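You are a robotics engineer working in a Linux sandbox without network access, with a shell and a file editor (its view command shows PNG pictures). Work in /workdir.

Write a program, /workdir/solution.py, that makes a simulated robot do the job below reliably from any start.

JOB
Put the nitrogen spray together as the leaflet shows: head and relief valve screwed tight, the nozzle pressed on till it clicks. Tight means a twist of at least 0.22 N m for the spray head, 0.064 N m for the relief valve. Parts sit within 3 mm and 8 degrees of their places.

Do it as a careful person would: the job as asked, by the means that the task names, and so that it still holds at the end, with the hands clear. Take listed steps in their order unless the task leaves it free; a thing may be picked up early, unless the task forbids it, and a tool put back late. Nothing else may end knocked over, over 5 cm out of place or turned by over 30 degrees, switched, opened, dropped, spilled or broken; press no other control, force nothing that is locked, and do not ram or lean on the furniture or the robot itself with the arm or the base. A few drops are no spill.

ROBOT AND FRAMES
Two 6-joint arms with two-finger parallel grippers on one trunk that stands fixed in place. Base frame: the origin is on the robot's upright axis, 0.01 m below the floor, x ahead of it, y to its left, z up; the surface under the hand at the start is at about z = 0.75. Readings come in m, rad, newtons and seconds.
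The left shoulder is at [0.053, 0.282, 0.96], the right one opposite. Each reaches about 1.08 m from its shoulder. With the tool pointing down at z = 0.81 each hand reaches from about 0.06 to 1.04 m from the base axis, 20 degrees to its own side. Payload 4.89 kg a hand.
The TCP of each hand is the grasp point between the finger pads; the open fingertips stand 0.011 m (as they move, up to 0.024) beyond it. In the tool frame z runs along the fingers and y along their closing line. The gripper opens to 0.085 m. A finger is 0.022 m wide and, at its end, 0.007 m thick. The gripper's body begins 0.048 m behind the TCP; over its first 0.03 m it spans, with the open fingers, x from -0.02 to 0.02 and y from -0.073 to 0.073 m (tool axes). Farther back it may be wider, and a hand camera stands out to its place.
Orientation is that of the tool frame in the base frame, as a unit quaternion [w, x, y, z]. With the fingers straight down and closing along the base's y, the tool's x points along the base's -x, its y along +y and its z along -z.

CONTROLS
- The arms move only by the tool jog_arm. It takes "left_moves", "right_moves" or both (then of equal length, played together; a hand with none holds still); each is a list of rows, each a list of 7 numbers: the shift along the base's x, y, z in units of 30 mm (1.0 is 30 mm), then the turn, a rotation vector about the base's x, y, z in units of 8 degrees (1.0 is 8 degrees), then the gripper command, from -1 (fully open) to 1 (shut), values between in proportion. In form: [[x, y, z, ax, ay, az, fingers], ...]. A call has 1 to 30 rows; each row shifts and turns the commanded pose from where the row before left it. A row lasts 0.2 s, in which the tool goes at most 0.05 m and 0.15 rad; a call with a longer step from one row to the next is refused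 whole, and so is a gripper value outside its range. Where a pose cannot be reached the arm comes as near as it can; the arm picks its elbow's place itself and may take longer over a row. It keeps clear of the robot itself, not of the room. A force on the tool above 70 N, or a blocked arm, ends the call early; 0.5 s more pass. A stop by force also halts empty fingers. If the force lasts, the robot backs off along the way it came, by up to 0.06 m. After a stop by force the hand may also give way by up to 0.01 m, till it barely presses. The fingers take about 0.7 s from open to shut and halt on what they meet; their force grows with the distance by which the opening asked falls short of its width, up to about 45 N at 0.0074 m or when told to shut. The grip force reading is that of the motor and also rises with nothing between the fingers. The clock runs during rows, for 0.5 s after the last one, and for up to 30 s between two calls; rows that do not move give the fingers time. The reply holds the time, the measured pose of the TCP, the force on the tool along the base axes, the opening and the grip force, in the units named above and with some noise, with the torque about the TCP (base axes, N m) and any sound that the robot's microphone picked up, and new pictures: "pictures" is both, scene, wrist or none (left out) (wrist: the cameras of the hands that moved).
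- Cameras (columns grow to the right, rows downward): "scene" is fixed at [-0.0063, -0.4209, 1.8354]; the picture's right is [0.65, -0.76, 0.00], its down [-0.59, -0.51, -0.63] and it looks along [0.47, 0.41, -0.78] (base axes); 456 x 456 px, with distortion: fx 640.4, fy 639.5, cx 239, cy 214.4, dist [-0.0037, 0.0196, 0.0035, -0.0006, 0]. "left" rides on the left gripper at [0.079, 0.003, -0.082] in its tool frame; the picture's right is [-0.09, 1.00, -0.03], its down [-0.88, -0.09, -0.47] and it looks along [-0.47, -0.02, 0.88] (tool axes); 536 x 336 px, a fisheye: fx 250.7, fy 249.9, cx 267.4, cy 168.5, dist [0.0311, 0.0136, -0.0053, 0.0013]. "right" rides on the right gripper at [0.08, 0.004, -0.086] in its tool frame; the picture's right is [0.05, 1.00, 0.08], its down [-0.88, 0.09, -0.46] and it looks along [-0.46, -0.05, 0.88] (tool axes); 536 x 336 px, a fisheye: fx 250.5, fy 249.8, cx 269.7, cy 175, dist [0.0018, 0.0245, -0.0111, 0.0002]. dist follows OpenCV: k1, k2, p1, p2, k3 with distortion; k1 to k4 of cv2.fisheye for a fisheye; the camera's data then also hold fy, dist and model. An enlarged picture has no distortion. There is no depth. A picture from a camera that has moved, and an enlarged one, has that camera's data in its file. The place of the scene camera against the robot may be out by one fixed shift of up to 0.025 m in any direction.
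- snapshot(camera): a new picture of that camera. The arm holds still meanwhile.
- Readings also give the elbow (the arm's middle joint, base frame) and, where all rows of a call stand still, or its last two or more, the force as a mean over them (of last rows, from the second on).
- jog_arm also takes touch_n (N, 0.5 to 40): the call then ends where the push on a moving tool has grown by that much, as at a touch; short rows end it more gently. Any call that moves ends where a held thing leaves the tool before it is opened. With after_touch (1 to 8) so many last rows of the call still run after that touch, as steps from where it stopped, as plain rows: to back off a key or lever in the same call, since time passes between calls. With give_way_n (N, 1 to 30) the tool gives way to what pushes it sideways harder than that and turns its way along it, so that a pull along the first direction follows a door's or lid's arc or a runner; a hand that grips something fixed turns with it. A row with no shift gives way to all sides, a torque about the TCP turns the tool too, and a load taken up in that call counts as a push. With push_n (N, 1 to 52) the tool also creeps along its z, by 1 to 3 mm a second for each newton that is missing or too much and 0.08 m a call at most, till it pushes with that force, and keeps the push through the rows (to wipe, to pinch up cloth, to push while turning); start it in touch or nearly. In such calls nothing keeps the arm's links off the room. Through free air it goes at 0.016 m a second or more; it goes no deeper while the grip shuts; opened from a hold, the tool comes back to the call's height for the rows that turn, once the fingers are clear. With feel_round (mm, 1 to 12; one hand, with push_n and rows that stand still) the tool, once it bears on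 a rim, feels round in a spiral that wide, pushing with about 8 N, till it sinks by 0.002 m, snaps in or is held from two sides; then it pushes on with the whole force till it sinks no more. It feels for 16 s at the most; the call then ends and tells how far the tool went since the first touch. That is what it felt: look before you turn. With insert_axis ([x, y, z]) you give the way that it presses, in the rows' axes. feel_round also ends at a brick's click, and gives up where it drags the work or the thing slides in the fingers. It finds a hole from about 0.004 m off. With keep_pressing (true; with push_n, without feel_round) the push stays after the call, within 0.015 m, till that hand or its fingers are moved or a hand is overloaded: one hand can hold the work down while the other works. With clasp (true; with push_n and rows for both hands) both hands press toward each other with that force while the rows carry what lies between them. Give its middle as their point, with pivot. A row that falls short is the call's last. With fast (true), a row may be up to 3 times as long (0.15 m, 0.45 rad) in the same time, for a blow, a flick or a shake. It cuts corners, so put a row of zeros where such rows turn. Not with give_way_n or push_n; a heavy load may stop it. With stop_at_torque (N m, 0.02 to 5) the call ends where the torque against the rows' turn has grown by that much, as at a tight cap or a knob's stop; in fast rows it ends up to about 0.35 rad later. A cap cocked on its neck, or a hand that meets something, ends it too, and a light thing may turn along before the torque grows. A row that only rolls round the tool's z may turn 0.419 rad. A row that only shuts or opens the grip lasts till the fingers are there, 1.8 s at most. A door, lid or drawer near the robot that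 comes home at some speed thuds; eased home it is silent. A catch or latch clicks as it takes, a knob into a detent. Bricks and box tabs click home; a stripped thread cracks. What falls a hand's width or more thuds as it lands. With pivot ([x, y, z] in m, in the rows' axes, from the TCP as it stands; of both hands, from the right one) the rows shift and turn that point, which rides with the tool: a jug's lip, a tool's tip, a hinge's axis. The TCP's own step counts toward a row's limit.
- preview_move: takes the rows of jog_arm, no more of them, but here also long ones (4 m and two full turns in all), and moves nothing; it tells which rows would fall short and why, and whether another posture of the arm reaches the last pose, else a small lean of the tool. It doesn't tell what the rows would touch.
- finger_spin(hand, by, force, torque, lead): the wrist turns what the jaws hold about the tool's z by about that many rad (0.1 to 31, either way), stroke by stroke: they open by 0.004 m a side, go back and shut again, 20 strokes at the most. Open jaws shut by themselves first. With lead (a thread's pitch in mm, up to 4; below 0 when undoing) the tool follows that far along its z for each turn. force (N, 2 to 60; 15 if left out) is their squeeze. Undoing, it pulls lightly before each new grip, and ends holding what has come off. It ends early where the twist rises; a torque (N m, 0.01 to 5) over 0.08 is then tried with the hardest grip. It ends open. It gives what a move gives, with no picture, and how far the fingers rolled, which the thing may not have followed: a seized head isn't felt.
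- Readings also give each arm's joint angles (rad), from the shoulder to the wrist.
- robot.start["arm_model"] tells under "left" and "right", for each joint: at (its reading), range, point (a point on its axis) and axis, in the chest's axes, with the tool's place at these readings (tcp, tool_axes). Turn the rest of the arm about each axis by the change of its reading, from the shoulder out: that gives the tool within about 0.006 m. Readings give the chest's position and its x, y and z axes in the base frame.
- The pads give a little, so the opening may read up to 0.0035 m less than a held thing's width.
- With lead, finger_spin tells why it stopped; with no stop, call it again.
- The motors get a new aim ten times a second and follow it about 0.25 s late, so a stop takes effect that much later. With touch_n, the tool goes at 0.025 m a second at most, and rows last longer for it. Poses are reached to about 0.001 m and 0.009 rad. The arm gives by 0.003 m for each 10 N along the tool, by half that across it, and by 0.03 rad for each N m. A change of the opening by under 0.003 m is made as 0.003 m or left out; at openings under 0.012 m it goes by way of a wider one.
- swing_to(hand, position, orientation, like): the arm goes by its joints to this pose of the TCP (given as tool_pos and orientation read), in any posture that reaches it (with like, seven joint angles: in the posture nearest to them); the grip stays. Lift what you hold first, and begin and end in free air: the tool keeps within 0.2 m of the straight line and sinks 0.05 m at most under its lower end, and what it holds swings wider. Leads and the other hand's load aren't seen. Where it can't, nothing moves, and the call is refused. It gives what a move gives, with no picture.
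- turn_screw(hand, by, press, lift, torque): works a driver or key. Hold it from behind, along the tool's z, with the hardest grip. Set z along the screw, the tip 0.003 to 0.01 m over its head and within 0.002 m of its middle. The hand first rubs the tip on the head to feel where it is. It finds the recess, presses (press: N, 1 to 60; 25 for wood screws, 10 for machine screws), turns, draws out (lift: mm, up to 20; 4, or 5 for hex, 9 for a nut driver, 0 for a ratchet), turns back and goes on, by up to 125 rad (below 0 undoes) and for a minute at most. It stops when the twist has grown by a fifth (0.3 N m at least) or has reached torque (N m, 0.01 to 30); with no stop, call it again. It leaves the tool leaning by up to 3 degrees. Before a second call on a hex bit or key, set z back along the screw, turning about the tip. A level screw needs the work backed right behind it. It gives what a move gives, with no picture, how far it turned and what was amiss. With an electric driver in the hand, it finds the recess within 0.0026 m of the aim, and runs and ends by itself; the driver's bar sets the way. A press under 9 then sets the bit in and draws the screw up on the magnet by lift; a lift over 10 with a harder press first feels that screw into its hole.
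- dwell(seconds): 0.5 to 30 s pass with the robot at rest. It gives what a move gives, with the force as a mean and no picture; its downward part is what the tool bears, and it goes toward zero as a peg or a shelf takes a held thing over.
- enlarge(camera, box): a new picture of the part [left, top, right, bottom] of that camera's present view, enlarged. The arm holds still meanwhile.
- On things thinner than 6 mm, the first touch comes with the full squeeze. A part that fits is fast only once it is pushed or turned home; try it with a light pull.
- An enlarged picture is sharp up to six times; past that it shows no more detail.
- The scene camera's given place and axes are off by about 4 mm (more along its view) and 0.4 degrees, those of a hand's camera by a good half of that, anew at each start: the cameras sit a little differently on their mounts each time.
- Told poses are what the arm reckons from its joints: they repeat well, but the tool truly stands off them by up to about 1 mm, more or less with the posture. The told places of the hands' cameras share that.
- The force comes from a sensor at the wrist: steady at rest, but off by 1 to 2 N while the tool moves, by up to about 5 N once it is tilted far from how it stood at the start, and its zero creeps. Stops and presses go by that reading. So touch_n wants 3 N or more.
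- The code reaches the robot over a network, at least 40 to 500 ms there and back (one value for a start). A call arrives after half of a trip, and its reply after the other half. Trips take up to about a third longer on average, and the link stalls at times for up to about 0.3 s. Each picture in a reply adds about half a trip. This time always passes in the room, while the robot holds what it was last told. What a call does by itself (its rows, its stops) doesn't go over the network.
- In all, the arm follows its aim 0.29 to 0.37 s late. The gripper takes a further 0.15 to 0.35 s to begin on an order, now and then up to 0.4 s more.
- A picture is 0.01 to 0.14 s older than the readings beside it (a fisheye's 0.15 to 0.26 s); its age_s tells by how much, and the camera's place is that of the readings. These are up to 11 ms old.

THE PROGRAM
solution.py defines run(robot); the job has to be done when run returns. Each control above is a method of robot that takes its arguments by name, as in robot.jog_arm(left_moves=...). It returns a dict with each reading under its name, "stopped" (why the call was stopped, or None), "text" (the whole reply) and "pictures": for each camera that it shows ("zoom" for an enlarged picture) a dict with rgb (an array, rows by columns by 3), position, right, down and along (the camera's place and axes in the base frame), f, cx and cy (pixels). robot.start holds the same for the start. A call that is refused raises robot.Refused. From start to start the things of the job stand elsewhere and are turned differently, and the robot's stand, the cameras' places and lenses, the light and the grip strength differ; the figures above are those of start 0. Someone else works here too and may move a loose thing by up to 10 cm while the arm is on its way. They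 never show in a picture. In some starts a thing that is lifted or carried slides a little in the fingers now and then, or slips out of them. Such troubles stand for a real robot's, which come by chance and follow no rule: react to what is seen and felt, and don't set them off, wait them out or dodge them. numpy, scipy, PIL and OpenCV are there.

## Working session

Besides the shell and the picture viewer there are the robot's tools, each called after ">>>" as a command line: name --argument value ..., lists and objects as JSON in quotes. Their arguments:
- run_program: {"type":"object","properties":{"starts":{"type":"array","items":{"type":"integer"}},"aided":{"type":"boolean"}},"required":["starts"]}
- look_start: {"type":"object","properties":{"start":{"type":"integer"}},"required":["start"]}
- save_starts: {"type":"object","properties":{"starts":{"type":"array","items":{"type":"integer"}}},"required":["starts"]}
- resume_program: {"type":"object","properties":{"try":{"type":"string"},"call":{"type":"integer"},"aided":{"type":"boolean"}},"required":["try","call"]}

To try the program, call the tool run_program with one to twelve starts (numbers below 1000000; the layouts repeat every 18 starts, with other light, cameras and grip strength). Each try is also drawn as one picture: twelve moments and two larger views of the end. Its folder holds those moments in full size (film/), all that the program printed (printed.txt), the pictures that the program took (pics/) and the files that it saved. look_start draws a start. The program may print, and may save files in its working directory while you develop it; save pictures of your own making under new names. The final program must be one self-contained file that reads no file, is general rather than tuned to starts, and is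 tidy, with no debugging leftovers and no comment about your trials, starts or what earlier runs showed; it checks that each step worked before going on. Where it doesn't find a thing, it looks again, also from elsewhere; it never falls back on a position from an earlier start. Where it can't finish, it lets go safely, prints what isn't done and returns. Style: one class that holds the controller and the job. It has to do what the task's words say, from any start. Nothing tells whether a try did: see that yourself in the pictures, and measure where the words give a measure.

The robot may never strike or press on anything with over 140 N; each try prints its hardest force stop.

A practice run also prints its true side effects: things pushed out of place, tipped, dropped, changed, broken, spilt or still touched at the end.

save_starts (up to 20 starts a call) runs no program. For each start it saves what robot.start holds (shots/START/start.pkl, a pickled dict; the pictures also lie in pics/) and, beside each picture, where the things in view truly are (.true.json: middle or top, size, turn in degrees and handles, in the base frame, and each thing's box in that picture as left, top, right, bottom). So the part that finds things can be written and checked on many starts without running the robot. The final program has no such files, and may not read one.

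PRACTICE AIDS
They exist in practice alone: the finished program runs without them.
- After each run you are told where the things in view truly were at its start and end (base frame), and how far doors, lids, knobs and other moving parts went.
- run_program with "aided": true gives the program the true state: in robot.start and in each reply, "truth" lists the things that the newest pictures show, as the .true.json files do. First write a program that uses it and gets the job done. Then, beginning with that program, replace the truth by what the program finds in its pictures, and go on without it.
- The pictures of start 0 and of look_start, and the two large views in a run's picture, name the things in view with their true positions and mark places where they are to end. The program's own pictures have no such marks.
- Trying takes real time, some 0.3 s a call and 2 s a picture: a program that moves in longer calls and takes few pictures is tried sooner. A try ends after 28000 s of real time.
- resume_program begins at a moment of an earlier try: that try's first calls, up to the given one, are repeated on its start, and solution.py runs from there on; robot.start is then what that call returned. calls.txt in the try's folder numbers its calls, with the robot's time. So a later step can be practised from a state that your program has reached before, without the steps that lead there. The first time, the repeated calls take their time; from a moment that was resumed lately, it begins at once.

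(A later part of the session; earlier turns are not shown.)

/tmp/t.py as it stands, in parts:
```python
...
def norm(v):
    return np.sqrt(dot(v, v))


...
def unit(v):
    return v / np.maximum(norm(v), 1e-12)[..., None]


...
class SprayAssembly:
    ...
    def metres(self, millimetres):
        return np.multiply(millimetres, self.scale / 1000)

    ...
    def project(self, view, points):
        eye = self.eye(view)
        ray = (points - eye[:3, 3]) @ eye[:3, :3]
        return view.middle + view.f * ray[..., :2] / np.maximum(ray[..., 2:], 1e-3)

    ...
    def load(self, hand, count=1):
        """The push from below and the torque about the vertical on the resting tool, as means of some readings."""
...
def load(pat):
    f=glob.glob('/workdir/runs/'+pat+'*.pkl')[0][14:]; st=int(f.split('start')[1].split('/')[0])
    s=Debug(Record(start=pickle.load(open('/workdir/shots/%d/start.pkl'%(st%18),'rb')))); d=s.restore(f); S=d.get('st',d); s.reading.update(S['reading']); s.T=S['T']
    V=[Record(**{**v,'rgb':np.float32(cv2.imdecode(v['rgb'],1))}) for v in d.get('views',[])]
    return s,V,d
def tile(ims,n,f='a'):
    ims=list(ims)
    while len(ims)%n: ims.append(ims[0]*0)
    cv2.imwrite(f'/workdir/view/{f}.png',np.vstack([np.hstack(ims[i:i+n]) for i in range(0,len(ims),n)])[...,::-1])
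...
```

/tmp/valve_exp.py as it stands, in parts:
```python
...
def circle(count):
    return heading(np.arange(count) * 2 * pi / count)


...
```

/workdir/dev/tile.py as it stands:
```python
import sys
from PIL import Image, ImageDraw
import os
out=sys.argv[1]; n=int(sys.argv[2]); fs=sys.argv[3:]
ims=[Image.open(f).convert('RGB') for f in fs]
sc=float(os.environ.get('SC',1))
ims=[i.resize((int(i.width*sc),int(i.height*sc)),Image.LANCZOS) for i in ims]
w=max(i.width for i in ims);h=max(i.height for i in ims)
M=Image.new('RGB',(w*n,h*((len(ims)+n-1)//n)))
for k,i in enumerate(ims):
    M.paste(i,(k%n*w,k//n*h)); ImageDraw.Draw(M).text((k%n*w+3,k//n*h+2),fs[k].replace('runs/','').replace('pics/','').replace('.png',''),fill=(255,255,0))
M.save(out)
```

```bash
cd /workdir/dev; cat m3.py
```

```text
    # ---------------------------------------------------------------- finding things

    def overview(self, centre):
        """Wide views of the table round a point, from high up, three with each hand."""
        views = []
        for hand in HANDS:
            self.make_room(hand)
            side = np.sign(self.arms[hand].base[1]) * Y
            for back, out in ((0.16, 0.15), (0.08, 0.26), (0, 0.15)):
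                place = [centre[0] - back, centre[1], 1.1] + out * side
                pulls, homeward = np.arange(0, 0.3, 0.02), unit((self.arms[hand].base - place) * (1 - Z))
                poses = pose_of(place + pulls[:, None] * homeward, axes_of(-Z, side))
                if self.go_to_best(hand, poses, pulls) is not None:
                    views.append(self.zoom(hand, np.array([*centre[:2], 0.75]) + 0.1 * side, 0.55))
        return views

    def find_board(self, views):
        """Pose of the large blue-green patch on the table, or None."""
        for hand in {view.hand for view in views}:
            self.balance_white(hand, [view for view in views if view.hand == hand])
        cells = grid([0.4, -0.6, 0.75], [1.05, 0.6, 0.751], 0.006)[:, :, 0]
        covered = np.zeros(cells.shape[:2], bool)
        for view in views:
            board = np.float32((self.tint(view, "board") > 0.5) & (self.tint(view, "dark") < 0.6))
            covered |= cv2.remap(board, np.float32(self.project(view, cells)), None, cv2.INTER_NEAREST) > 0
        patches, count = ndimage.label(ndimage.binary_opening(covered, iterations=3))
        if count == 0:
            return None
        patch = cells[patches == 1 + np.bincount(patches.ravel())[1:].argmax()]
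        middle, sides, angle = cv2.minAreaRect(np.float32(patch[:, :2]))
        if not 0.35 < max(sides) < 0.65:
            return None
        return spun(pose_of([*middle, 0.75]), radians(angle + 90 * (sides[1] > sides[0])))

    def find_bores(self, views):
        """Dark round openings high over the board, such as the canister's and the tube stand's."""
        cells = placed(self.poses["board"], grid([-0.22, -0.17, 0.075], [0.22, 0.17, 0.145], 0.004))
        rim = 0.0135 * heading(angles(8))
        contrast = []
        for view in views:
            light = np.log(view.rgb.mean(axis=2) + 12)
            around = [sample(light, self.project(view, cells.reshape(len(cells), -1, 3) + off))
                      for off in [*rim, *(0.3 * rim[::2])]]
            step = (np.min(around[:8], axis=0) - np.max(around[8:], axis=0)).reshape(cells.shape[:3])
            contrast.append(ndimage.maximum_filter(np.clip(step, 0, 1), (3, 3, 1)))
        score, bores = ndimage.gaussian_filter(np.sqrt(contrast).mean(axis=0), 1), []
        while score.max() > 0.35 and len(bores) < 2:
            bores.append(cells[np.unravel_index(score.argmax(), score.shape)])
            score[norm((cells - bores[-1])[..., :2]) < 0.04] = 0
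        return sorted(bores, key=lambda bore: -bore[2])

    def find_leaflet(self, views):
        """Half-spaces that enclose the leaning leaflet, from its print seen in pairs of pictures; or None."""
        sift, points = cv2.SIFT_create(contrastThreshold=0.02), [np.zeros((0, 3))]
        marks = [sift.detectAndCompute(cv2.convertScaleAbs(view.rgb[..., 1], alpha=160 / np.median(view.rgb)), None)
                 for view in views]
        for pair in itertools.combinations([k for k, mark in enumerate(marks) if len(mark[0]) > 2], 2):
            matches = cv2.BFMatcher().knnMatch(marks[pair[0]][1], marks[pair[1]][1], k=2)
            matches = [(a.queryIdx, a.trainIdx) for a, b in matches if a.distance < 0.8 * b.distance]
            if matches:
                a, b = (self.rays(views[k], np.array([marks[k][0][i].pt for i in column]))
                        for k, column in zip(pair, zip(*matches)))
                first, second = (self.eye(views[k])[:3, 3] for k in pair)
                across = np.cross(a, b)
                depth = dot(np.cross(second - first, b), across) / (dot(across, across) + 1e-12)
                points.append((first + depth[:, None] * a)[abs(unit(across) @ (second - first)) < 0.004])
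        points = np.vstack(points)
        local = placed(inv(self.poses["board"]), points)
        points = points[(abs(local[:, 2] - 0.16) < 0.14) & (norm(local) < 0.65) & (abs(local[:, 1]) > 0.13)]
        if len(points) < 30:
            return None
        a, b, c = points[self.random.integers(len(points), size=(3, 300))]
        near = abs(dot(points[:, None] - a, unit(np.cross(b - a, c - a) + 1e-9 * Z))) < 0.005
        points = points[near[:, near.sum(axis=0).argmax()]]
        middle = points.mean(axis=0)
        normal = np.linalg.eigh(np.cov(points.T))[1][:, 0]
        normal *= np.sign(normal[2])
        if len(points) < 30 or normal[2] > 0.8:
            return None
        along = unit(np.cross(normal, Z))
        back = np.cross(along, Z)
        low, high = np.sort(points @ along)[[2, -3]]
        spare = max(LEAFLET_WIDTH - high + low, 0.03)
        top = max(self.floor + LEAFLET_HEIGHT, np.sort(points[:, 2])[-3] + 0.015)
        rear = back @ middle + (top - middle[2]) * normal[2] / norm(normal[:2]) + 0.06
        return np.array([[*normal, normal @ middle + 0.002], [*along, high + spare], [*-along, spare - low],
                         [*Z, top], [*back, rear]])

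    def calibrate(self, hand, views):
        """Corrects the camera's place on the hand till its views of the canister's bore agree.

        Gives the bore's middle and the things' scale.
        """
        self.make_room(hand)
        arm, canister, found = self.arms[hand], self.poses["canister"], []
        bore = self.middle("canister", canister)

        def add(view):
            fit = self.fit("canister", canister, [view], SHIFT, (10, 8, 5, 3, 1, 0, 0))
            if fit.match > 0.7:
                found.append((view, self.edges(view, self.outline(view, "canister", fit.pose), fit.pose, 0)))
            return fit.match > 0.7

        def misfits(x):
            arm.correction = pose_of(x[:3], turned(x[3:6]))
            pose = shifted(canister, x[6:9]) @ np.diag([1 + x[9], 1 + x[9], 1, 1])
            return np.concatenate([self.misfit(view, pose, rows) * np.sqrt(60 / len(rows)) for view, rows in found]
                                  + [x[:6] * 2000])

        poses, _, cramped = self.viewpoints(hand, bore, 0.17, ignore=["canister"])
        penalty, good = 5 * cramped, 0
        for _ in range(9):
            index = self.go_to_best(hand, poses, 0.3 * self.effort(hand, poses) + penalty) if good < 5 else None
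            if index is None:
                break
            good += add(self.zoom(hand, bore, 0.09))
            penalty += (poses[:, :3, :3] * poses[index, :3, :3]).sum(axis=1) @ [1, 1, 4]
        for view in views:
            if view.hand == hand:
                add(view)
        if len(found) < 4:
            raise RuntimeError(f"the {hand} camera has too few views of the canister")
        x = least_squares(misfits, np.zeros(10), loss="soft_l1").x
        misfits(x)
        return np.append(bore + x[6:9], self.scale * (1 + x[9]))

    def note_furniture(self, views):
        """Finds board, canister and leaflet in wide views; tells whether all three were there."""
        board = self.find_board(views)
        if board is None:
            return False
        self.poses["board"] = board
        bores, leaflet = self.find_bores(views), self.find_leaflet(views)
        if len(bores) < 2 or leaflet is None:
            return False
        self.leaflet = leaflet
        board = self.fit("board", board, views, UPRIGHT, (20, 15, 10, 6, 4)).pose
        self.note("board", spun(board, pi * (placed(inv(board), bores[1])[0] > 0)))
        self.note("canister", pose_of(bores[0] - self.metres(THINGS["canister"].middle * Z)))
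        return True

    def survey(self):
        """Finds everything on the table and calibrates both hand cameras."""
        for hand in HANDS:
            self.rise(hand, max(1.11 - self.tool(hand)[2, 3], 0), step=0.03, rest=3)
        ahead = np.array([0.72, 0, 0.75])
        board = self.find_board([self.zoom(hand, ahead, 1.0) for hand in HANDS])
        for aside in (0, 0.08, -0.08, 0.16, -0.16):
            views = self.overview(ahead + (aside + (0 if board is None else board[1, 3])) * Y - abs(aside) / 2 * X)
            if self.note_furniture(views):
                break
            board = self.find_board(views)
        else:
            raise RuntimeError("the board, the canister or the leaflet was not found")
        *bore, self.scale = np.mean([self.calibrate(hand, views) for hand in HANDS[::-1]], axis=0)
        self.note("canister", pose_of(bore - self.metres(THINGS["canister"].middle * Z)))
        board = self.fit("board", self.poses["board"], views, UPRIGHT, (10, 6, 4, 0)).pose
        self.note("board", shifted(board, (self.poses["canister"] - board)[2, 3] * Z))
        leaflet = self.find_leaflet(views)
        if leaflet is not None:
            self.leaflet = leaflet
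        for name in ("head", "nozzle", "valve", "tube", "ring"):
            self.spot(name, views)

    def spot(self, name, views):
        """Looks closely wherever wide views may show the thing; tells whether it was found."""
        return any(self.inspect(name, place) for place in self.candidates(name, views))

    def candidates(self, name, views):
        """A few places at which wide views may show the thing, the likeliest first."""
        mark, level = name, self.floor
        if name == "canister":
            if not self.fitted:
                return self.find_bores(views)[:1]
            mark = "head" if "head" in self.fitted else "ring"
            level = self.poses[mark][2, 3]
        low, high, step = (0.008, 0.04, 0.004) if mark == "head" else (-0.008, 0.07, 0.0025)
        clouds = self.clouds(views, THINGS[mark].pieces[0].tint, np.array([0.2, -0.75, level + low]),
                             np.array([1.15, 0.75, level + high]), step,
                             0.014 if mark == "nozzle" else self.metres(0.7 * THINGS[mark].span), self.whole(name))
        return [cloud.mean(axis=0) for cloud in itertools.islice(clouds, 3)]

    def close_views(self, name, point, margin):
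        """Views round a point, by the first hand that gets two or more; wider than the thing by margin mm."""
        for hand in self.nearer_first(point):
            self.make_room(hand)
            views = self.look_round(hand, point, self.metres(1.3 * THINGS[name].span + margin), self.whole(name))
            if len(views) >= 2:
                return views
        return []

    def inspect_canister(self, near):
        """Looks closely for the canister's top near a point, and notes its pose if it is there."""
        views, pose = self.close_views("canister", near, 60), self.poses["canister"]
        if not views:
            return False
        pose = self.fit("canister", shifted(pose, (near - pose[:3, 3]) * (1 - Z)), views, SLIDE, (9, 7, 5, 3)).pose
        best = self.recognise("canister", views, [pose], SLIDE_AND_TURN if "head" in self.fitted else SLIDE)
        if best.match > GOOD_MATCH:
            self.note("canister", best.pose)
        return best.match > GOOD_MATCH

    def inspect(self, name, near, expected=None):
        """Looks closely for the thing near a point, and notes its pose if it is there."""
        if name == "canister":
            return self.inspect_canister(near)
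        views, tracked = self.close_views(name, near, 60 if expected is None else 30), None
        if not views:
            return False
        if expected is not None and name != "head" and self.is_at_seat(name, expected):
            tracked = self.track_canister(views, 2)
            views = tracked.views if tracked else views
        best = Record(match=0.0)
        if expected is not None:
            best = self.fit(name, expected, views)
            best.match = self.belief(name, views, best)
        for guesses in self.guesses(name, views, near) if best.match < 0.6 else ():
            best = max(best, self.recognise(name, views, guesses), key=lambda fit: fit.match)
            if best.match > 0.6:
                break
        if best.match < GOOD_MATCH:
            return False
        self.note(name, best.pose)
        if self.is_seated(name, aside=0.003 if tracked else 0.04):
            upright = pose_of(axes=axes_of(Z, best.pose[:3, 0]))
            upright = shifted(upright, self.focus(name, best.pose) - self.focus(name, upright))
            self.note(name, self.fit(name, upright, views, UPRIGHT, (1, 0, 0)).pose)
            if not tracked:
                off = (self.poses[name] - self.seat(name, "loose"))[:3, 3]
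                self.note("canister", shifted(self.poses["canister"], off * (1 - Z)))
        return True

    def search(self, name):
        """Finds a thing whose place is not known, looking ever wider."""
        centre = self.poses.get(name, self.poses["board"])[:3, 3]
        for off in ([0, 0, 0], [0.05, 0.05, 0], [0.05, 0.3, 0], [0.05, -0.3, 0], [-0.2, 0.2, 0], [-0.2, -0.2, 0]):
            if self.spot(name, self.overview(np.clip(centre + off, [0.5, -0.4, 0], [0.85, 0.4, 1]))):
                return
            centre = self.poses["board"][:3, 3]
        raise RuntimeError(f"the {name} was not found")
```

```bash
cd /workdir; python3 dev/tile.py view/a.png 1 runs/062_start75/15_inspect_nozzle.jpg runs/062_start76/13_inspect_nozzle.jpg runs/062_start77/14_inspect_nozzle.jpg runs/062_start79/12_inspect_nozzle.jpg; cat dev/m2.py
```

```text
    # ---------------------------------------------------------------- pictures

    def zoom(self, hand, point, size):
        """A view from the hand's camera round a point, about size metres wide."""
        lens = self.arms[hand].lens
        ray = placed(inv(self.tool(hand) @ self.arms[hand].mount), point)
        middle = [lens["cx"], lens["cy"]] + lens["f"] * unit(ray[:2]) * np.arctan2(norm(ray[:2]), ray[2])
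        limit = np.array(lens["rgb"].shape[1::-1])
        half = int(np.clip(lens["f"] * np.arctan(size / 2 / norm(ray)), 43, limit.min() / 2))
        left, top = np.clip(middle.astype(int) - half, 0, limit - 2 * half).tolist()
        reply = self.call("enlarge", camera=hand, box=[left, top, left + 2 * half, top + 2 * half])
        picture = reply["pictures"]["zoom"]
        near = [each for each in HANDS if each == hand or norm(self.tool(each)[:3, 3] - point) < 0.2]
        return Record(
            hand=hand, camera=camera_pose(picture), f=picture["f"], middle=np.array([picture["cx"], picture["cy"]]),
            rgb=cv2.GaussianBlur(np.float32(picture["rgb"]), (0, 0), 0.8), tints={},
            grippers=[piece(placed(self.tool(each), corners)).faces
                      for each in near for corners in hand_boxes(self.width(each))])

    def viewpoints(self, hand, point, distance, rises=(72, 55, 38), ignore=()):
        """Tool poses from which the camera looks at the point, their lines of sight, and how cramped each line is."""
        sights = directions(12, rises)
        steps = np.linspace(0.015, distance, 40)[:, None]
        ray = point + steps[..., None] * sights
        room = np.minimum(self.gap(ray, ignore), self.arm_gap(OTHER[hand], ray)) / np.minimum(steps / 2, 0.025)
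        cramped = 1 - np.clip(room.min(axis=0), -0.5, 1)
        axes = axes_of(-directions(6, (70, 52, 35))[:, None], heading(angles(12))).reshape(-1, 3, 3)
        local = -sights @ axes
        inward = np.arctan2(-local[..., 0], local[..., 2])
        which, sight = np.nonzero((inward > radians(2)) & (inward < radians(21)) & (abs(local[..., 1]) < 0.42))
        poses = pose_of(point + distance * sights[sight] - axes[which] @ self.arms[hand].mount[:3, 3], axes[which])
        usable = (self.posture(hand, poses).slack > 0.05) & (poses[:, 2, 3] > self.floor + 0.11)
        return poses[usable], sights[sight][usable], cramped[sight][usable]

    def look_round(self, hand, point, size, ignore=()):
        """Close views of a point from three sides."""
        poses, sights, cramped = self.viewpoints(hand, point, 0.23, ignore=ignore)
        penalty, views = 3 * cramped + self.random.uniform(0, 0.2, len(poses)), []
        for _ in range(3):
            index = self.go_to_best(hand, poses, self.effort(hand, poses) + penalty)
            if index is None:
                break
            views.append(self.zoom(hand, point, size))
            penalty += 8 * np.maximum(0.75 - norm(sights - sights[index]), 0)
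        return views

    def balance_white(self, hand, views):
        """Takes the brighter half of wide views, which is table, for neutral."""
        colours = np.vstack([view.rgb[::6, ::6].reshape(-1, 3) for view in views]) + 1
        colours = colours[colours.max(axis=1) < 250]
        colours = colours[colours.sum(axis=1) > np.median(colours.sum(axis=1))]
        self.arms[hand].white = np.median(colours / colours.mean(axis=1, keepdims=True), axis=0)

    def tint(self, view, name):
        """How much each pixel has the named colour, from 0 to 1."""
        if name not in view.tints:
            red, green, blue = np.moveaxis(np.log(view.rgb / self.arms[view.hand].white + 12), -1, 0)
            warm, yellow, bright = red - green, green - blue, np.maximum(np.maximum(red, green), blue)
            measure = {
                "brass": lambda: np.minimum(yellow - 0.3, 0.4 + 0.2 * yellow - warm),
                "red": lambda: warm - 0.25 * np.maximum(yellow, 0) - 0.33,
                "blue": lambda: -1.5 * (yellow + 0.4 * warm + 0.38),
                "board": lambda: -3 * (yellow + warm + 0.16),
                "dark": lambda: (np.percentile(bright[::4, ::4], 60) - bright - 0.6) / 3,
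            }[name]()
            view.tints[name] = np.float32(np.clip(0.5 + 2 * measure, 0, 1))
        return view.tints[name]

    def eye(self, view):
        return view.camera @ self.arms[view.hand].correction

    def project(self, view, points):
        eye = self.eye(view)
        ray = (points - eye[:3, 3]) @ eye[:3, :3]
        return view.middle + view.f * ray[..., :2] / np.maximum(ray[..., 2:], 1e-3)

    def rays(self, view, pixels):
        return unit(np.insert((pixels - view.middle) / view.f, 2, 1, axis=-1) @ self.eye(view)[:3, :3].T)

    def sees(self, view, points, ignore=()):
        """Whether each point is in the picture, clear of the grippers and of the things not to be ignored."""
        pixels, eye = self.project(view, points), self.eye(view)[:3, 3]
        seen = ((pixels > 3) & (pixels < np.array(view.rgb.shape[1::-1]) - 4)).all(axis=1)
        for faces in view.grippers:
            seen[seen] = ~hidden_by(faces, eye, points[seen])
        ray = points[seen] + np.geomspace(0.003, 0.13, 12)[:, None, None] * unit(eye - points[seen])
        seen[seen] = self.gap(ray, ignore).min(axis=0) > -0.001
        return seen

    def vote(self, views, points, tint, ignore=()):
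        """Per view and point: 1 where the picture has the tint there, 0 where not, NaN where it is not seen."""
        votes = np.full((len(views), len(points)), np.nan)
        for row, view in zip(votes, views):
            seen = self.sees(view, points, ignore)
            column, line = np.round(self.project(view, points[seen])).astype(int).T
            row[seen] = self.tint(view, tint)[line, column] > 0.5
        return votes

    def clouds(self, views, tint, low, high, step, radius, ignore=()):
        """Clusters of the cells between two corners that have the tint in the views; the densest first."""
        cells = [np.zeros((0, 3))]
        for view in views:
            eye = self.eye(view)[:3, 3]
            far = norm((low + high) / 2 - eye)
            skip = max(1, int(0.8 * step * view.f / far))
            rays = self.rays(view, skip * np.argwhere(self.tint(view, tint)[::skip, ::skip] > 0.5)[:, ::-1])
            for distance in np.arange(0.05, far + norm(high - low) / 2, step):
                points = eye + distance * rays
                cells.append(points[((points > low) & (points < high)).all(axis=1)])
        shape = ((high - low) / step).astype(int) + 1
        numbers = np.unique(np.ravel_multi_index(((np.vstack(cells) - low) / step).astype(int).T, shape))
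        cells = low + step * (np.column_stack(np.unravel_index(numbers, shape)) + 0.5)
        hits = sum(ndimage.map_coordinates(self.tint(view, tint), self.project(view, cells).T[::-1], order=0) > 0.5
                   for view in views)
        cells = cells[hits >= 2]
        votes = self.vote(views, cells, tint, ignore)
        needed = np.maximum(2, 0.7 * np.isfinite(votes).sum(axis=0))
        cells = cells[(np.nansum(votes, axis=0) >= needed) & (self.gap(cells, ignore) > 0.002)]
        while len(cells) > 5:
            some = cells[::1 + len(cells) // 500]
            centre = some[KDTree(some).query_ball_point(some, radius, return_length=True).argmax()]
            for _ in range(3):
                cloud = cells[norm(cells - centre) < radius]
                centre = cloud.mean(axis=0)
            yield cloud
            cells = cells[norm(cells - centre) > radius + 0.015]

    # ---------------------------------------------------------------- fitting shapes to pictures

    def whole(self, name):
        return [name, *self.fitted] if name == "canister" else [name]

    def outline(self, view, name, pose, count=None):
        """Per piece, of the first count: its tint, visible points of its outline and their normals in the picture."""
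        eye = placed(inv(pose), self.eye(view)[:3, 3]) / self.scale
        pieces, points, normals, owners = self.shapes[name][:count], [], [], []
        for index, part in enumerate(pieces):
            if part.outlined:
                pixels = self.project(view, placed(pose, self.scale * part.points))
                loop = cv2.convexHull(np.float32(pixels), returnPoints=False)[:, 0]
                loop = np.append(loop, loop[0])
                sides = np.diff(pixels[loop], axis=0)
                length = np.append(0, np.cumsum(norm(sides)))
                stops = np.linspace(0, length[-1], int(np.clip(length[-1] / 6, 8, 80)) + 2)[1:-1]
                points += [np.stack([np.interp(stops, length, part.points[loop, k]) for k in range(3)], axis=1)]
                normals += [unit(sides[np.searchsorted(length, stops) - 1] @ [[0, -1], [1, 0]])]
                owners += [index] * len(stops)
        points, normals, owners = np.vstack(points), np.vstack(normals), np.array(owners)
        seen = self.sees(view, placed(pose, self.scale * points), self.whole(name))
        for index, part in enumerate(pieces):
            if part.faces is not None:
                others = seen & (owners != index)
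                seen[others] = ~hidden_by(part.faces, eye, points[others])
        return [(pieces[index].tint, self.scale * points[seen & (owners == index)], normals[seen & (owners == index)])
                for index in np.unique(owners[seen])]

    def edges(self, view, outline, pose, reach):
        """Rows of outline point, normal, the picture's edge along that normal, and its weight: 0 if there is none."""
        rows = [np.zeros((0, 7))]
        for tint, points, normals in outline:
            span = int(np.clip(reach * view.f / norm(placed(pose, points[0]) - view.camera[:3, 3]), 4, 100))
            steps = np.arange(-span - 1, span + 2)
            pixels = self.project(view, placed(pose, points))
            across = pixels[:, None] + steps[:, None] * normals[:, None]
            aside = 1.5 * (normals @ [[0, 1], [-1, 0]])[:, None]
            colour = sum(sample(view.rgb, across + k * aside) for k in (-1, 0, 1)) / 3
            strength = norm(colour[:, 2:] - colour[:, :-2]) / (norm(colour.mean(axis=1))[:, None] + 40)
            if tint:
                amount = sample(self.tint(view, tint), across)
                fall = ndimage.uniform_filter1d(amount[:, :-2] - amount[:, 2:], 5, axis=1)
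                strength = (strength + 0.5 * fall) * np.clip(fall / 0.06, 0, 1)
            best = 1 + (strength * np.exp(-(steps[1:-1] / span) ** 2))[:, 1:-1].argmax(axis=1)
            before, peak, after = (strength[np.arange(len(best)), best + k] for k in (-1, 0, 1))
            fine = np.clip((after - before) / np.maximum(4 * peak - 2 * before - 2 * after, 1e-6), -1, 1)
            rows.append(np.column_stack([points, normals, dot(normals, pixels) + best - span + fine,
                                         (peak > 0.035) * (1.0 if tint else 0.4)]))
        return np.vstack(rows)

    def misfit(self, view, pose, rows):
        return dot(rows[:, 3:5], self.project(view, placed(pose, rows[:, :3]))) - rows[:, 5]

    def fit(self, name, pose, views, freedom=ANY_WAY, reaches=(4, 3, 2, 1.2, 0.7, 0, 0), count=None):
        """Moves the pose till the outline lies on the pictures' edges, sought within each reach (mm) in turn.

        Gives the pose and its match: the share of the outline that lies on edges.
        """
        for turn, reach in enumerate(reaches):
            if turn % 3 == 0:
                outlines = [self.outline(view, name, pose, count) for view in views]
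            found = [self.edges(view, outline, pose, reach / 1000) for view, outline in zip(views, outlines)]
            trust, pivot = np.vstack(found)[:, 6], self.middle(name, pose)
            if np.count_nonzero(trust) < 8:
                return Record(pose=pose, match=0.0)
            errors, slopes = [], []
            for view, rows in zip(views, found):
                errors += [self.misfit(view, pose, rows)]
                pull = np.column_stack([self.misfit(view, shifted(pose, 1e-5 * axis), rows) - errors[-1]
                                        for axis in (X, Y, Z)])
                slopes += [1e5 * np.hstack([pull, np.cross(placed(pose, rows[:, :3]) - pivot, pull) / 0.02])]
            errors, slopes, step = np.concatenate(errors), np.vstack(slopes) @ freedom.T, np.zeros(len(freedom))
            for _ in range(4):
                weights = trust / (1 + ((errors + slopes @ step) / max(1.0, 1.5 * reach)) ** 2)
                step = -np.linalg.solve(slopes.T * weights @ slopes + 1e6 * np.eye(len(freedom)),
                                        slopes.T @ (weights * errors))
            motion = step @ freedom
            pose = pose_of(pivot + motion[:3], turned(motion[3:] / 0.02)) @ shifted(pose, -pivot)
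        return Record(pose=pose, match=np.mean((trust > 0) * np.exp(-((errors + slopes @ step) / 2.5) ** 2)))

    def guesses(self, name, views, near):
        """Rough poses of a loose part, from where its colour shows near a point."""
        thing = THINGS[name]
        reach = self.metres(35 + 0.6 * thing.span)
        low, high = np.maximum(near - reach, [-9, -9, self.floor - 0.008]), near + reach
        radius = {"valve": 0.016, "nozzle": 0.016}.get(name, self.metres(0.7 * thing.span))
        clouds = self.clouds(views, thing.pieces[0].tint, low, high, 0.003 if name == "head" else 0.002, radius, [name])
        for cloud in itertools.islice(clouds, 2):
            if name == "tube":
                a, b = cloud[self.random.integers(len(cloud), size=(2, 100))]
                on_line = norm(np.cross(cloud[:, None] - a, unit(b - a + 1e-9))) < 0.004
                lengths = [len(np.unique((cloud[on] @ unit(way) / 0.004).round())) for on, way in zip(on_line.T, b - a)]
                rod = cloud[on_line[:, np.argmax(lengths + 0.001 * on_line.sum(axis=0))]]
                centre = rod.mean(axis=0)
                longest = np.linalg.svd(rod - centre, full_matrices=False)[2][0]
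                yield [pose_of(centre + tip * way, axes_of(way, X + 0.1 * Y)) for way in (longest, -longest)
                       for along in [(rod - centre) @ way]
                       for tip in (along.min(), *along.max() - self.metres([89, 116]))]
            else:
                ways = directions(4, [65]) if name == "ring" else np.vstack([directions(10, [0]), -Z])
                poses = pose_of(cloud.mean(axis=0) - self.metres(thing.middle) * ways, axes_of(ways, X + Z))
                if name == "head":
                    level = max(self.floor - poses[0, 2, 3], 0) * Z
                    poses = np.concatenate([poses, shifted(poses[0], level + 0.011 * heading(angles(6)))])
                yield poses

    def spill(self, name, pose, views):
        """Share of the outline of the part's coloured body beyond which that colour goes on, as on a plug's lead."""
        beyond = [[False]]
        for view in views:
            for tint, points, normals in self.outline(view, name, pose, 1):
                margin = 0.002 * view.f / norm((pose - view.camera)[:3, 3])
                pixels = self.project(view, placed(pose, points)) + margin * normals
                beyond.append(sample(self.tint(view, tint), pixels[None])[0] > 0.5)
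        return np.concatenate(beyond).mean()

    def belief(self, name, views, fit):
        """A fit's match, lessened where the part would be mostly hidden, inside something, or a bit of a look-alike."""
        if name == "canister" or self.is_at_seat(name, fit.pose):
            return fit.match
        points, radii = np.hsplit(self.spheres(name, fit.pose), [3])
        seen = np.mean([self.sees(view, points, [name]) for view in views])
        room = np.minimum(self.height(points), self.gap(points, set(PARTS) - set(self.fitted))) - radii[:, 0]
        spill = 0 if name == "head" else self.spill(name, fit.pose, views)  # its shadow is as dark as the head
        return fit.match * min(seen / 0.65, 1) * (room.min() > -0.005) * max(1 - 3 * spill, 0)

    def recognise(self, name, views, guesses, freedom=ANY_WAY):
        """The most believable fit that any of the rough poses leads to."""
        def best(fits, count):
            fits = [Record(pose=fit.pose, match=self.belief(name, views, fit)) for fit in fits]
            return sorted(fits, key=lambda fit: -fit.match)[:count]

        if name in ("head", "nozzle"):
            bodies = [self.fit(name, pose, views, reaches=(9, 7, 5, 3, 2, 1), count=1) for pose in guesses]
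            start = self.middle(name, guesses[0])
            body = max(bodies, key=lambda fit: fit.match - (norm(self.middle(name, fit.pose) - start) > 0.025)).pose
            guesses = [body, body @ pose_of(self.metres(1.9 * THINGS[name].middle * Z), axes_of(-Z, X))]
        if {"head", "nozzle"} & set(self.whole(name)):
            fits = [self.fit(name, pose, views, freedom, (4, 2, 1))
                    for body in guesses for pose in spun(body, angles(30))]
        else:
            fits = [self.fit(name, pose, views, freedom, (7, 5, 3, 2, 1)) for pose in guesses]
        return best([self.fit(name, fit.pose, views, freedom) for fit in best(fits, 4)], 1)[0]
```

View /workdir/view/a.png

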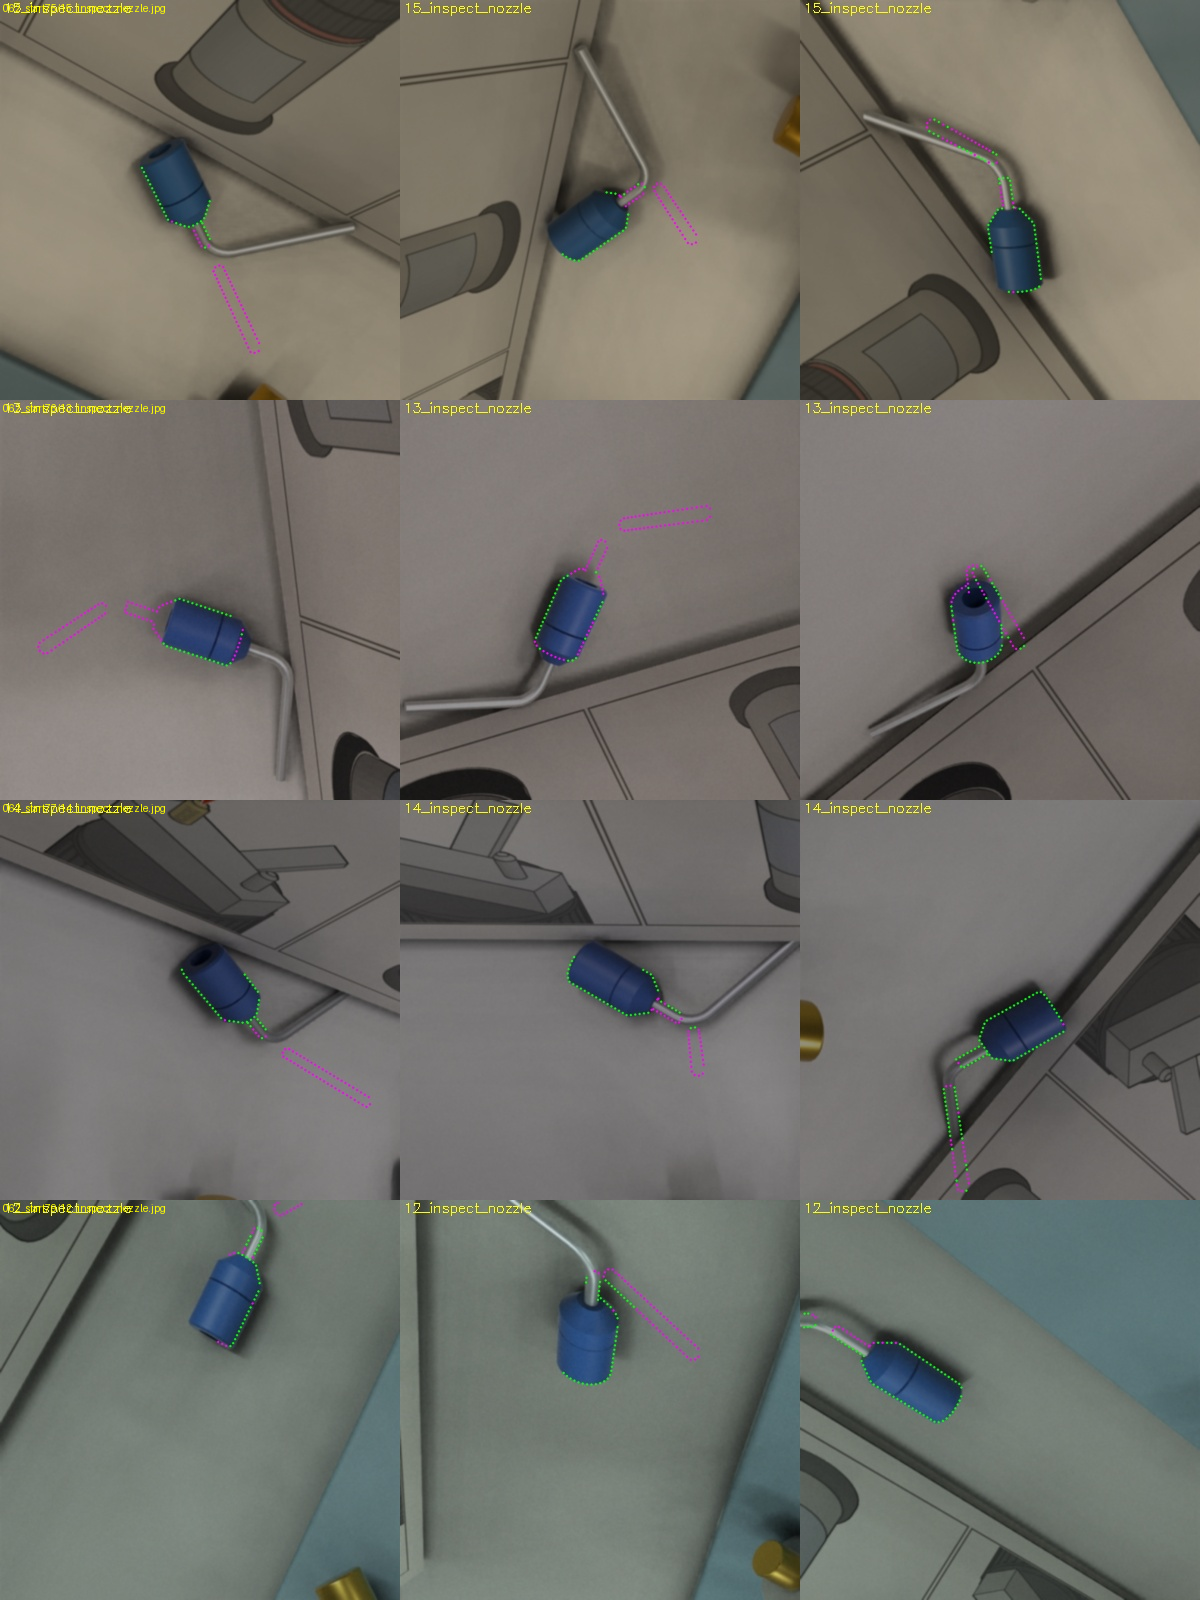

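```bash
cd /workdir/dev; cat o.sh off.py; cat foot.py; cat ed.py
```

```text
#!/bin/bash
cd /workdir; cat dev/m[0-8].py dev/dbg.py dev/off.py - > /tmp/t.py; mkdir -p /tmp/off; cd /tmp/off; OMP_NUM_THREADS=1 OPENBLAS_NUM_THREADS=1 python3 /tmp/t.py

import glob,sys
def load(pat):
    f=glob.glob('/workdir/runs/'+pat+'*.pkl')[0][14:]; st=int(f.split('start')[1].split('/')[0])
    s=Debug(Record(start=pickle.load(open('/workdir/shots/%d/start.pkl'%(st%18),'rb')))); d=s.restore(f); S=d.get('st',d); s.reading.update(S['reading']); s.T=S['T']
    V=[Record(**{**v,'rgb':np.float32(cv2.imdecode(v['rgb'],1))}) for v in d.get('views',[])]
    return s,V,d
def tile(ims,n,f='a'):
    ims=list(ims)
    while len(ims)%n: ims.append(ims[0]*0)
    cv2.imwrite(f'/workdir/view/{f}.png',np.vstack([np.hstack(ims[i:i+n]) for i in range(0,len(ims),n)])[...,::-1])
class Mock:
    """kinematic stand-in: no vision"""
    Refused=KeyboardInterrupt
    def __init__(m,s): m.s=s; m.turn=0; m.closing=False; m.w=0
    def jog_arm(m,**a):
        s=m.s; h='left' if 'left_moves' in a else 'right'; P=s.tool(h); r=dict(stopped=None,text='left',time_s=s.reading['time_s']+1)
        for row in a[h+'_moves']:
            assert norm(np.array(row[:3]))*.03<.05 and norm(np.array(row[3:6]))*radians(8)<.15,row
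            P=pose_of(P[:3,3]+.03*np.array(row[:3]),turned(radians(8)*np.array(row[3:6]))@P[:3,:3])
            if 'push_n' in a: m.turn-=row[5]*8
            if 'stop_at_torque' in a and m.turn>700: r['stopped']='torque grew'; break
        q=Rotation.from_matrix(P[:3,:3]).as_quat(); w=(1-row[6])/2*.085
        m.w=m.w if w==0 and (any(a.held for a in s.arms.values()) or m.closing or s.reading[h+'_gripper_width']==m.w) else (m.w if w else 1e-4)
        r.update({h+'_tool_pos':P[:3,3],h+'_orientation':[q[3],*q[:3]],h+'_gripper_width':w or m.w,h+'_contact_force':[0,0,a.get('push_n',0)],h+'_wrist_torque':[0,0,max(m.turn-700,0)*.02*(w==0)]})
        if a.get('push_n')==35: r['text']='heard: snap'; r[h+'_tool_pos']=P[:3,3]-.0062*Z
        return r
def mocked(s):
    m=s.robot=Mock(s); s.zoom=lambda *a: Record(hand=a[0]); s.dump=lambda *a,**k:''; s.track_canister=lambda v,n=1:Record(views=v,too_high=0)
    def fit(n,p,*a,**k): f=Record(pose=p,match=.9); s.fits.append((n,f,True)); return f
    s.fit=fit; s.belief=lambda *a:.9; s.close_views=lambda *a:[1,2]; co=s.close_on
    def close_on(h,w):
        m.w=w; m.closing=True; r=co(h,w); m.closing=False; return r
    pd=s.put_down
    def put_down(h): n=s.arms[h].held; pd(h); s.note(n,shifted(s.poses[n],.006*Z))
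    fe=s.fetch
    def fetch(n):
        m.w=.012; m.closing=True; r=fe(n); m.closing=False
        if r:
            b=s.spheres(n,s.poses[n]); s.note(n,shifted(s.poses[n],(s.floor-s.height(b[:,:3]*(1-Z)+s.floor*Z)-b[:,2]+b[:,3]).max()*Z))
        return r
    s.fetch=fetch
    s.put_down=put_down; s.close_on=close_on; s.p=lambda *a: print(s.n,*[str(x)[:150] for x in a]); s.tr=lambda *a:0; s.state=lambda:0
    return m
import multiprocessing as mp, collections
def job(k,show=False):
    rng=np.random.default_rng(k); st=72+k%12; name=NM[(k//12)%len(NM)]; t=time.time()
    s,V,d=load(sorted(glob.glob('/workdir/runs/054_start%d/*pick_%s.pkl'%(st,name)))[0][14:-4]); body=s.spheres(name,np.eye(4))
    m=mocked(s); L=[]; s.p=lambda *a:L.append(' '.join(str(x)[:60] for x in a)); s.st=lambda h,t:L.append(t)
    for h in HANDS: s.rise(h,.1); s.park(h)
    n,al=s.leaflet[0],s.leaflet[1,:3]; mid=(s.leaflet[1,3]-s.leaflet[2,3])/2
    rise=radians(THINGS[name].rests[0]); a=rng.uniform(0,2*pi); u=rng.uniform(-.19,.19)
    P=pose_of(al*(mid+u),axes_of(np.cos(rise)*heading(a)+np.sin(rise)*Z,heading(a+pi/2)*rng.choice([1,-1])))
    pts=placed(P,body[:,:3]); P=shifted(P,(s.floor-s.metres(8)-pts[:,2]+body[:,3]).max()*Z)
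    g=(placed(P,body[:,:3])@n[:3]-n[3]+.002-body[:,3]).min(); P=shifted(P,-g*n[:3]*(1-Z)/norm(n[:2])**2)
    b=s.spheres(name,P); L0=s.leaflet; s.leaflet=np.array([[0,0,1,-9.]]); ok=(np.minimum(s.gap(b[:,:3],[name]),s.height(b[:,:3]))-b[:,3]).min()>-.001; s.leaflet=L0
    if not ok: return k,name,'','',0,0,0,-1
    s.note(name,P); err=''
    try: s.mount(name)
    except RuntimeError as e: err='FAIL'
    except Exception: err=traceback.format_exc(limit=-2)
    if show: print('\n'.join(L))
    return k,name,'far' if n[0]<0 else 'near',err,P[:2,3].round(2),round(np.degrees(wrap(a-bearing(n[:3])))),'o%.0f'%(1000*s.overreach(s.middle(name,P)+.03*Z)),sum('DISLODGE' in l for l in L),sum('shove to' in l for l in L),sum('fetch grip 0.000' in l for l in L),round(time.time()-t)
def mc(ks):
    with mp.Pool(4) as p: R=p.map(job,ks,1)
    print(sorted(collections.Counter((r[1],r[2],r[3],min(r[7],2)) for r in R).items()))
    for r in R:
        if r[3] or r[7]>1: print(*r)
def sub(f,a,b,n=1):
    f='/workdir/dev/'+f+'.py'; s=open(f).read(); assert s.count(a)==n,(f,a,s.count(a)); open(f,'w').write(s.replace(a,b))
def redef(f,name,new):
    import re
    f='/workdir/dev/'+f+'.py'; s=open(f).read()
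    m=re.search(r'^( *)def '+name+r'\(.*?(?=^\1(def |# -|@|[A-Z#])|\Z)',s,re.S|re.M); assert m,name
    tail=m.group(0)[len(m.group(0).rstrip('\n')):]
    open(f,'w').write(s[:m.start()]+(new.strip('\n')+tail if new else '')+s[m.end():])
```

```bash
cd /workdir/dev; cat > /tmp/q.py <<'E'
ims=[]
for f in ['062_start75/15_','062_start76/13_','062_start77/14_','062_start79/12_','062_start81/15_']:
    s,V,d=load(f); n,al=s.leaflet[0],s.leaflet[1,:3]; nh=unit(n[:3]*(1-Z)); c=d['near']; table=s.floor-s.metres(8)
    print(f,'lean %.1f'%np.degrees(np.arcsin(n[2])),s.scale)
    for v in V:
        im=cv2.resize(np.clip(v.rgb*150/np.median(v.rgb),0,255).astype(np.uint8),(500,500)); k=500/v.rgb.shape[0]
        for h,col in ((0,(255,0,0)),(.005,(0,255,0)),(.01,(0,0,255))):
            p=c*(1-Z)+(table+h)*Z; p=p-(p@n[:3]-n[3]+.002)*nh/norm(n[:2])
            for q in s.project(v,p+np.linspace(-.06,.06,25)[:,None]*al): cv2.circle(im,tuple(((q+.5)*k*8).astype(int)),10,col,-1,cv2.LINE_AA,3)
        ims.append(im)
tile(ims[:12],3)
E
./o.sh < /tmp/q.py
```

```text
062_start75/15_ lean 30.4 0.9982107824723843
062_start76/13_ lean 30.3 0.9290372606225362
062_start77/14_ lean 30.0 0.9593588477080404
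062_start79/12_ lean 30.2 1.0005665456142931
062_start81/15_ lean 29.9 0.9536606935349338
```

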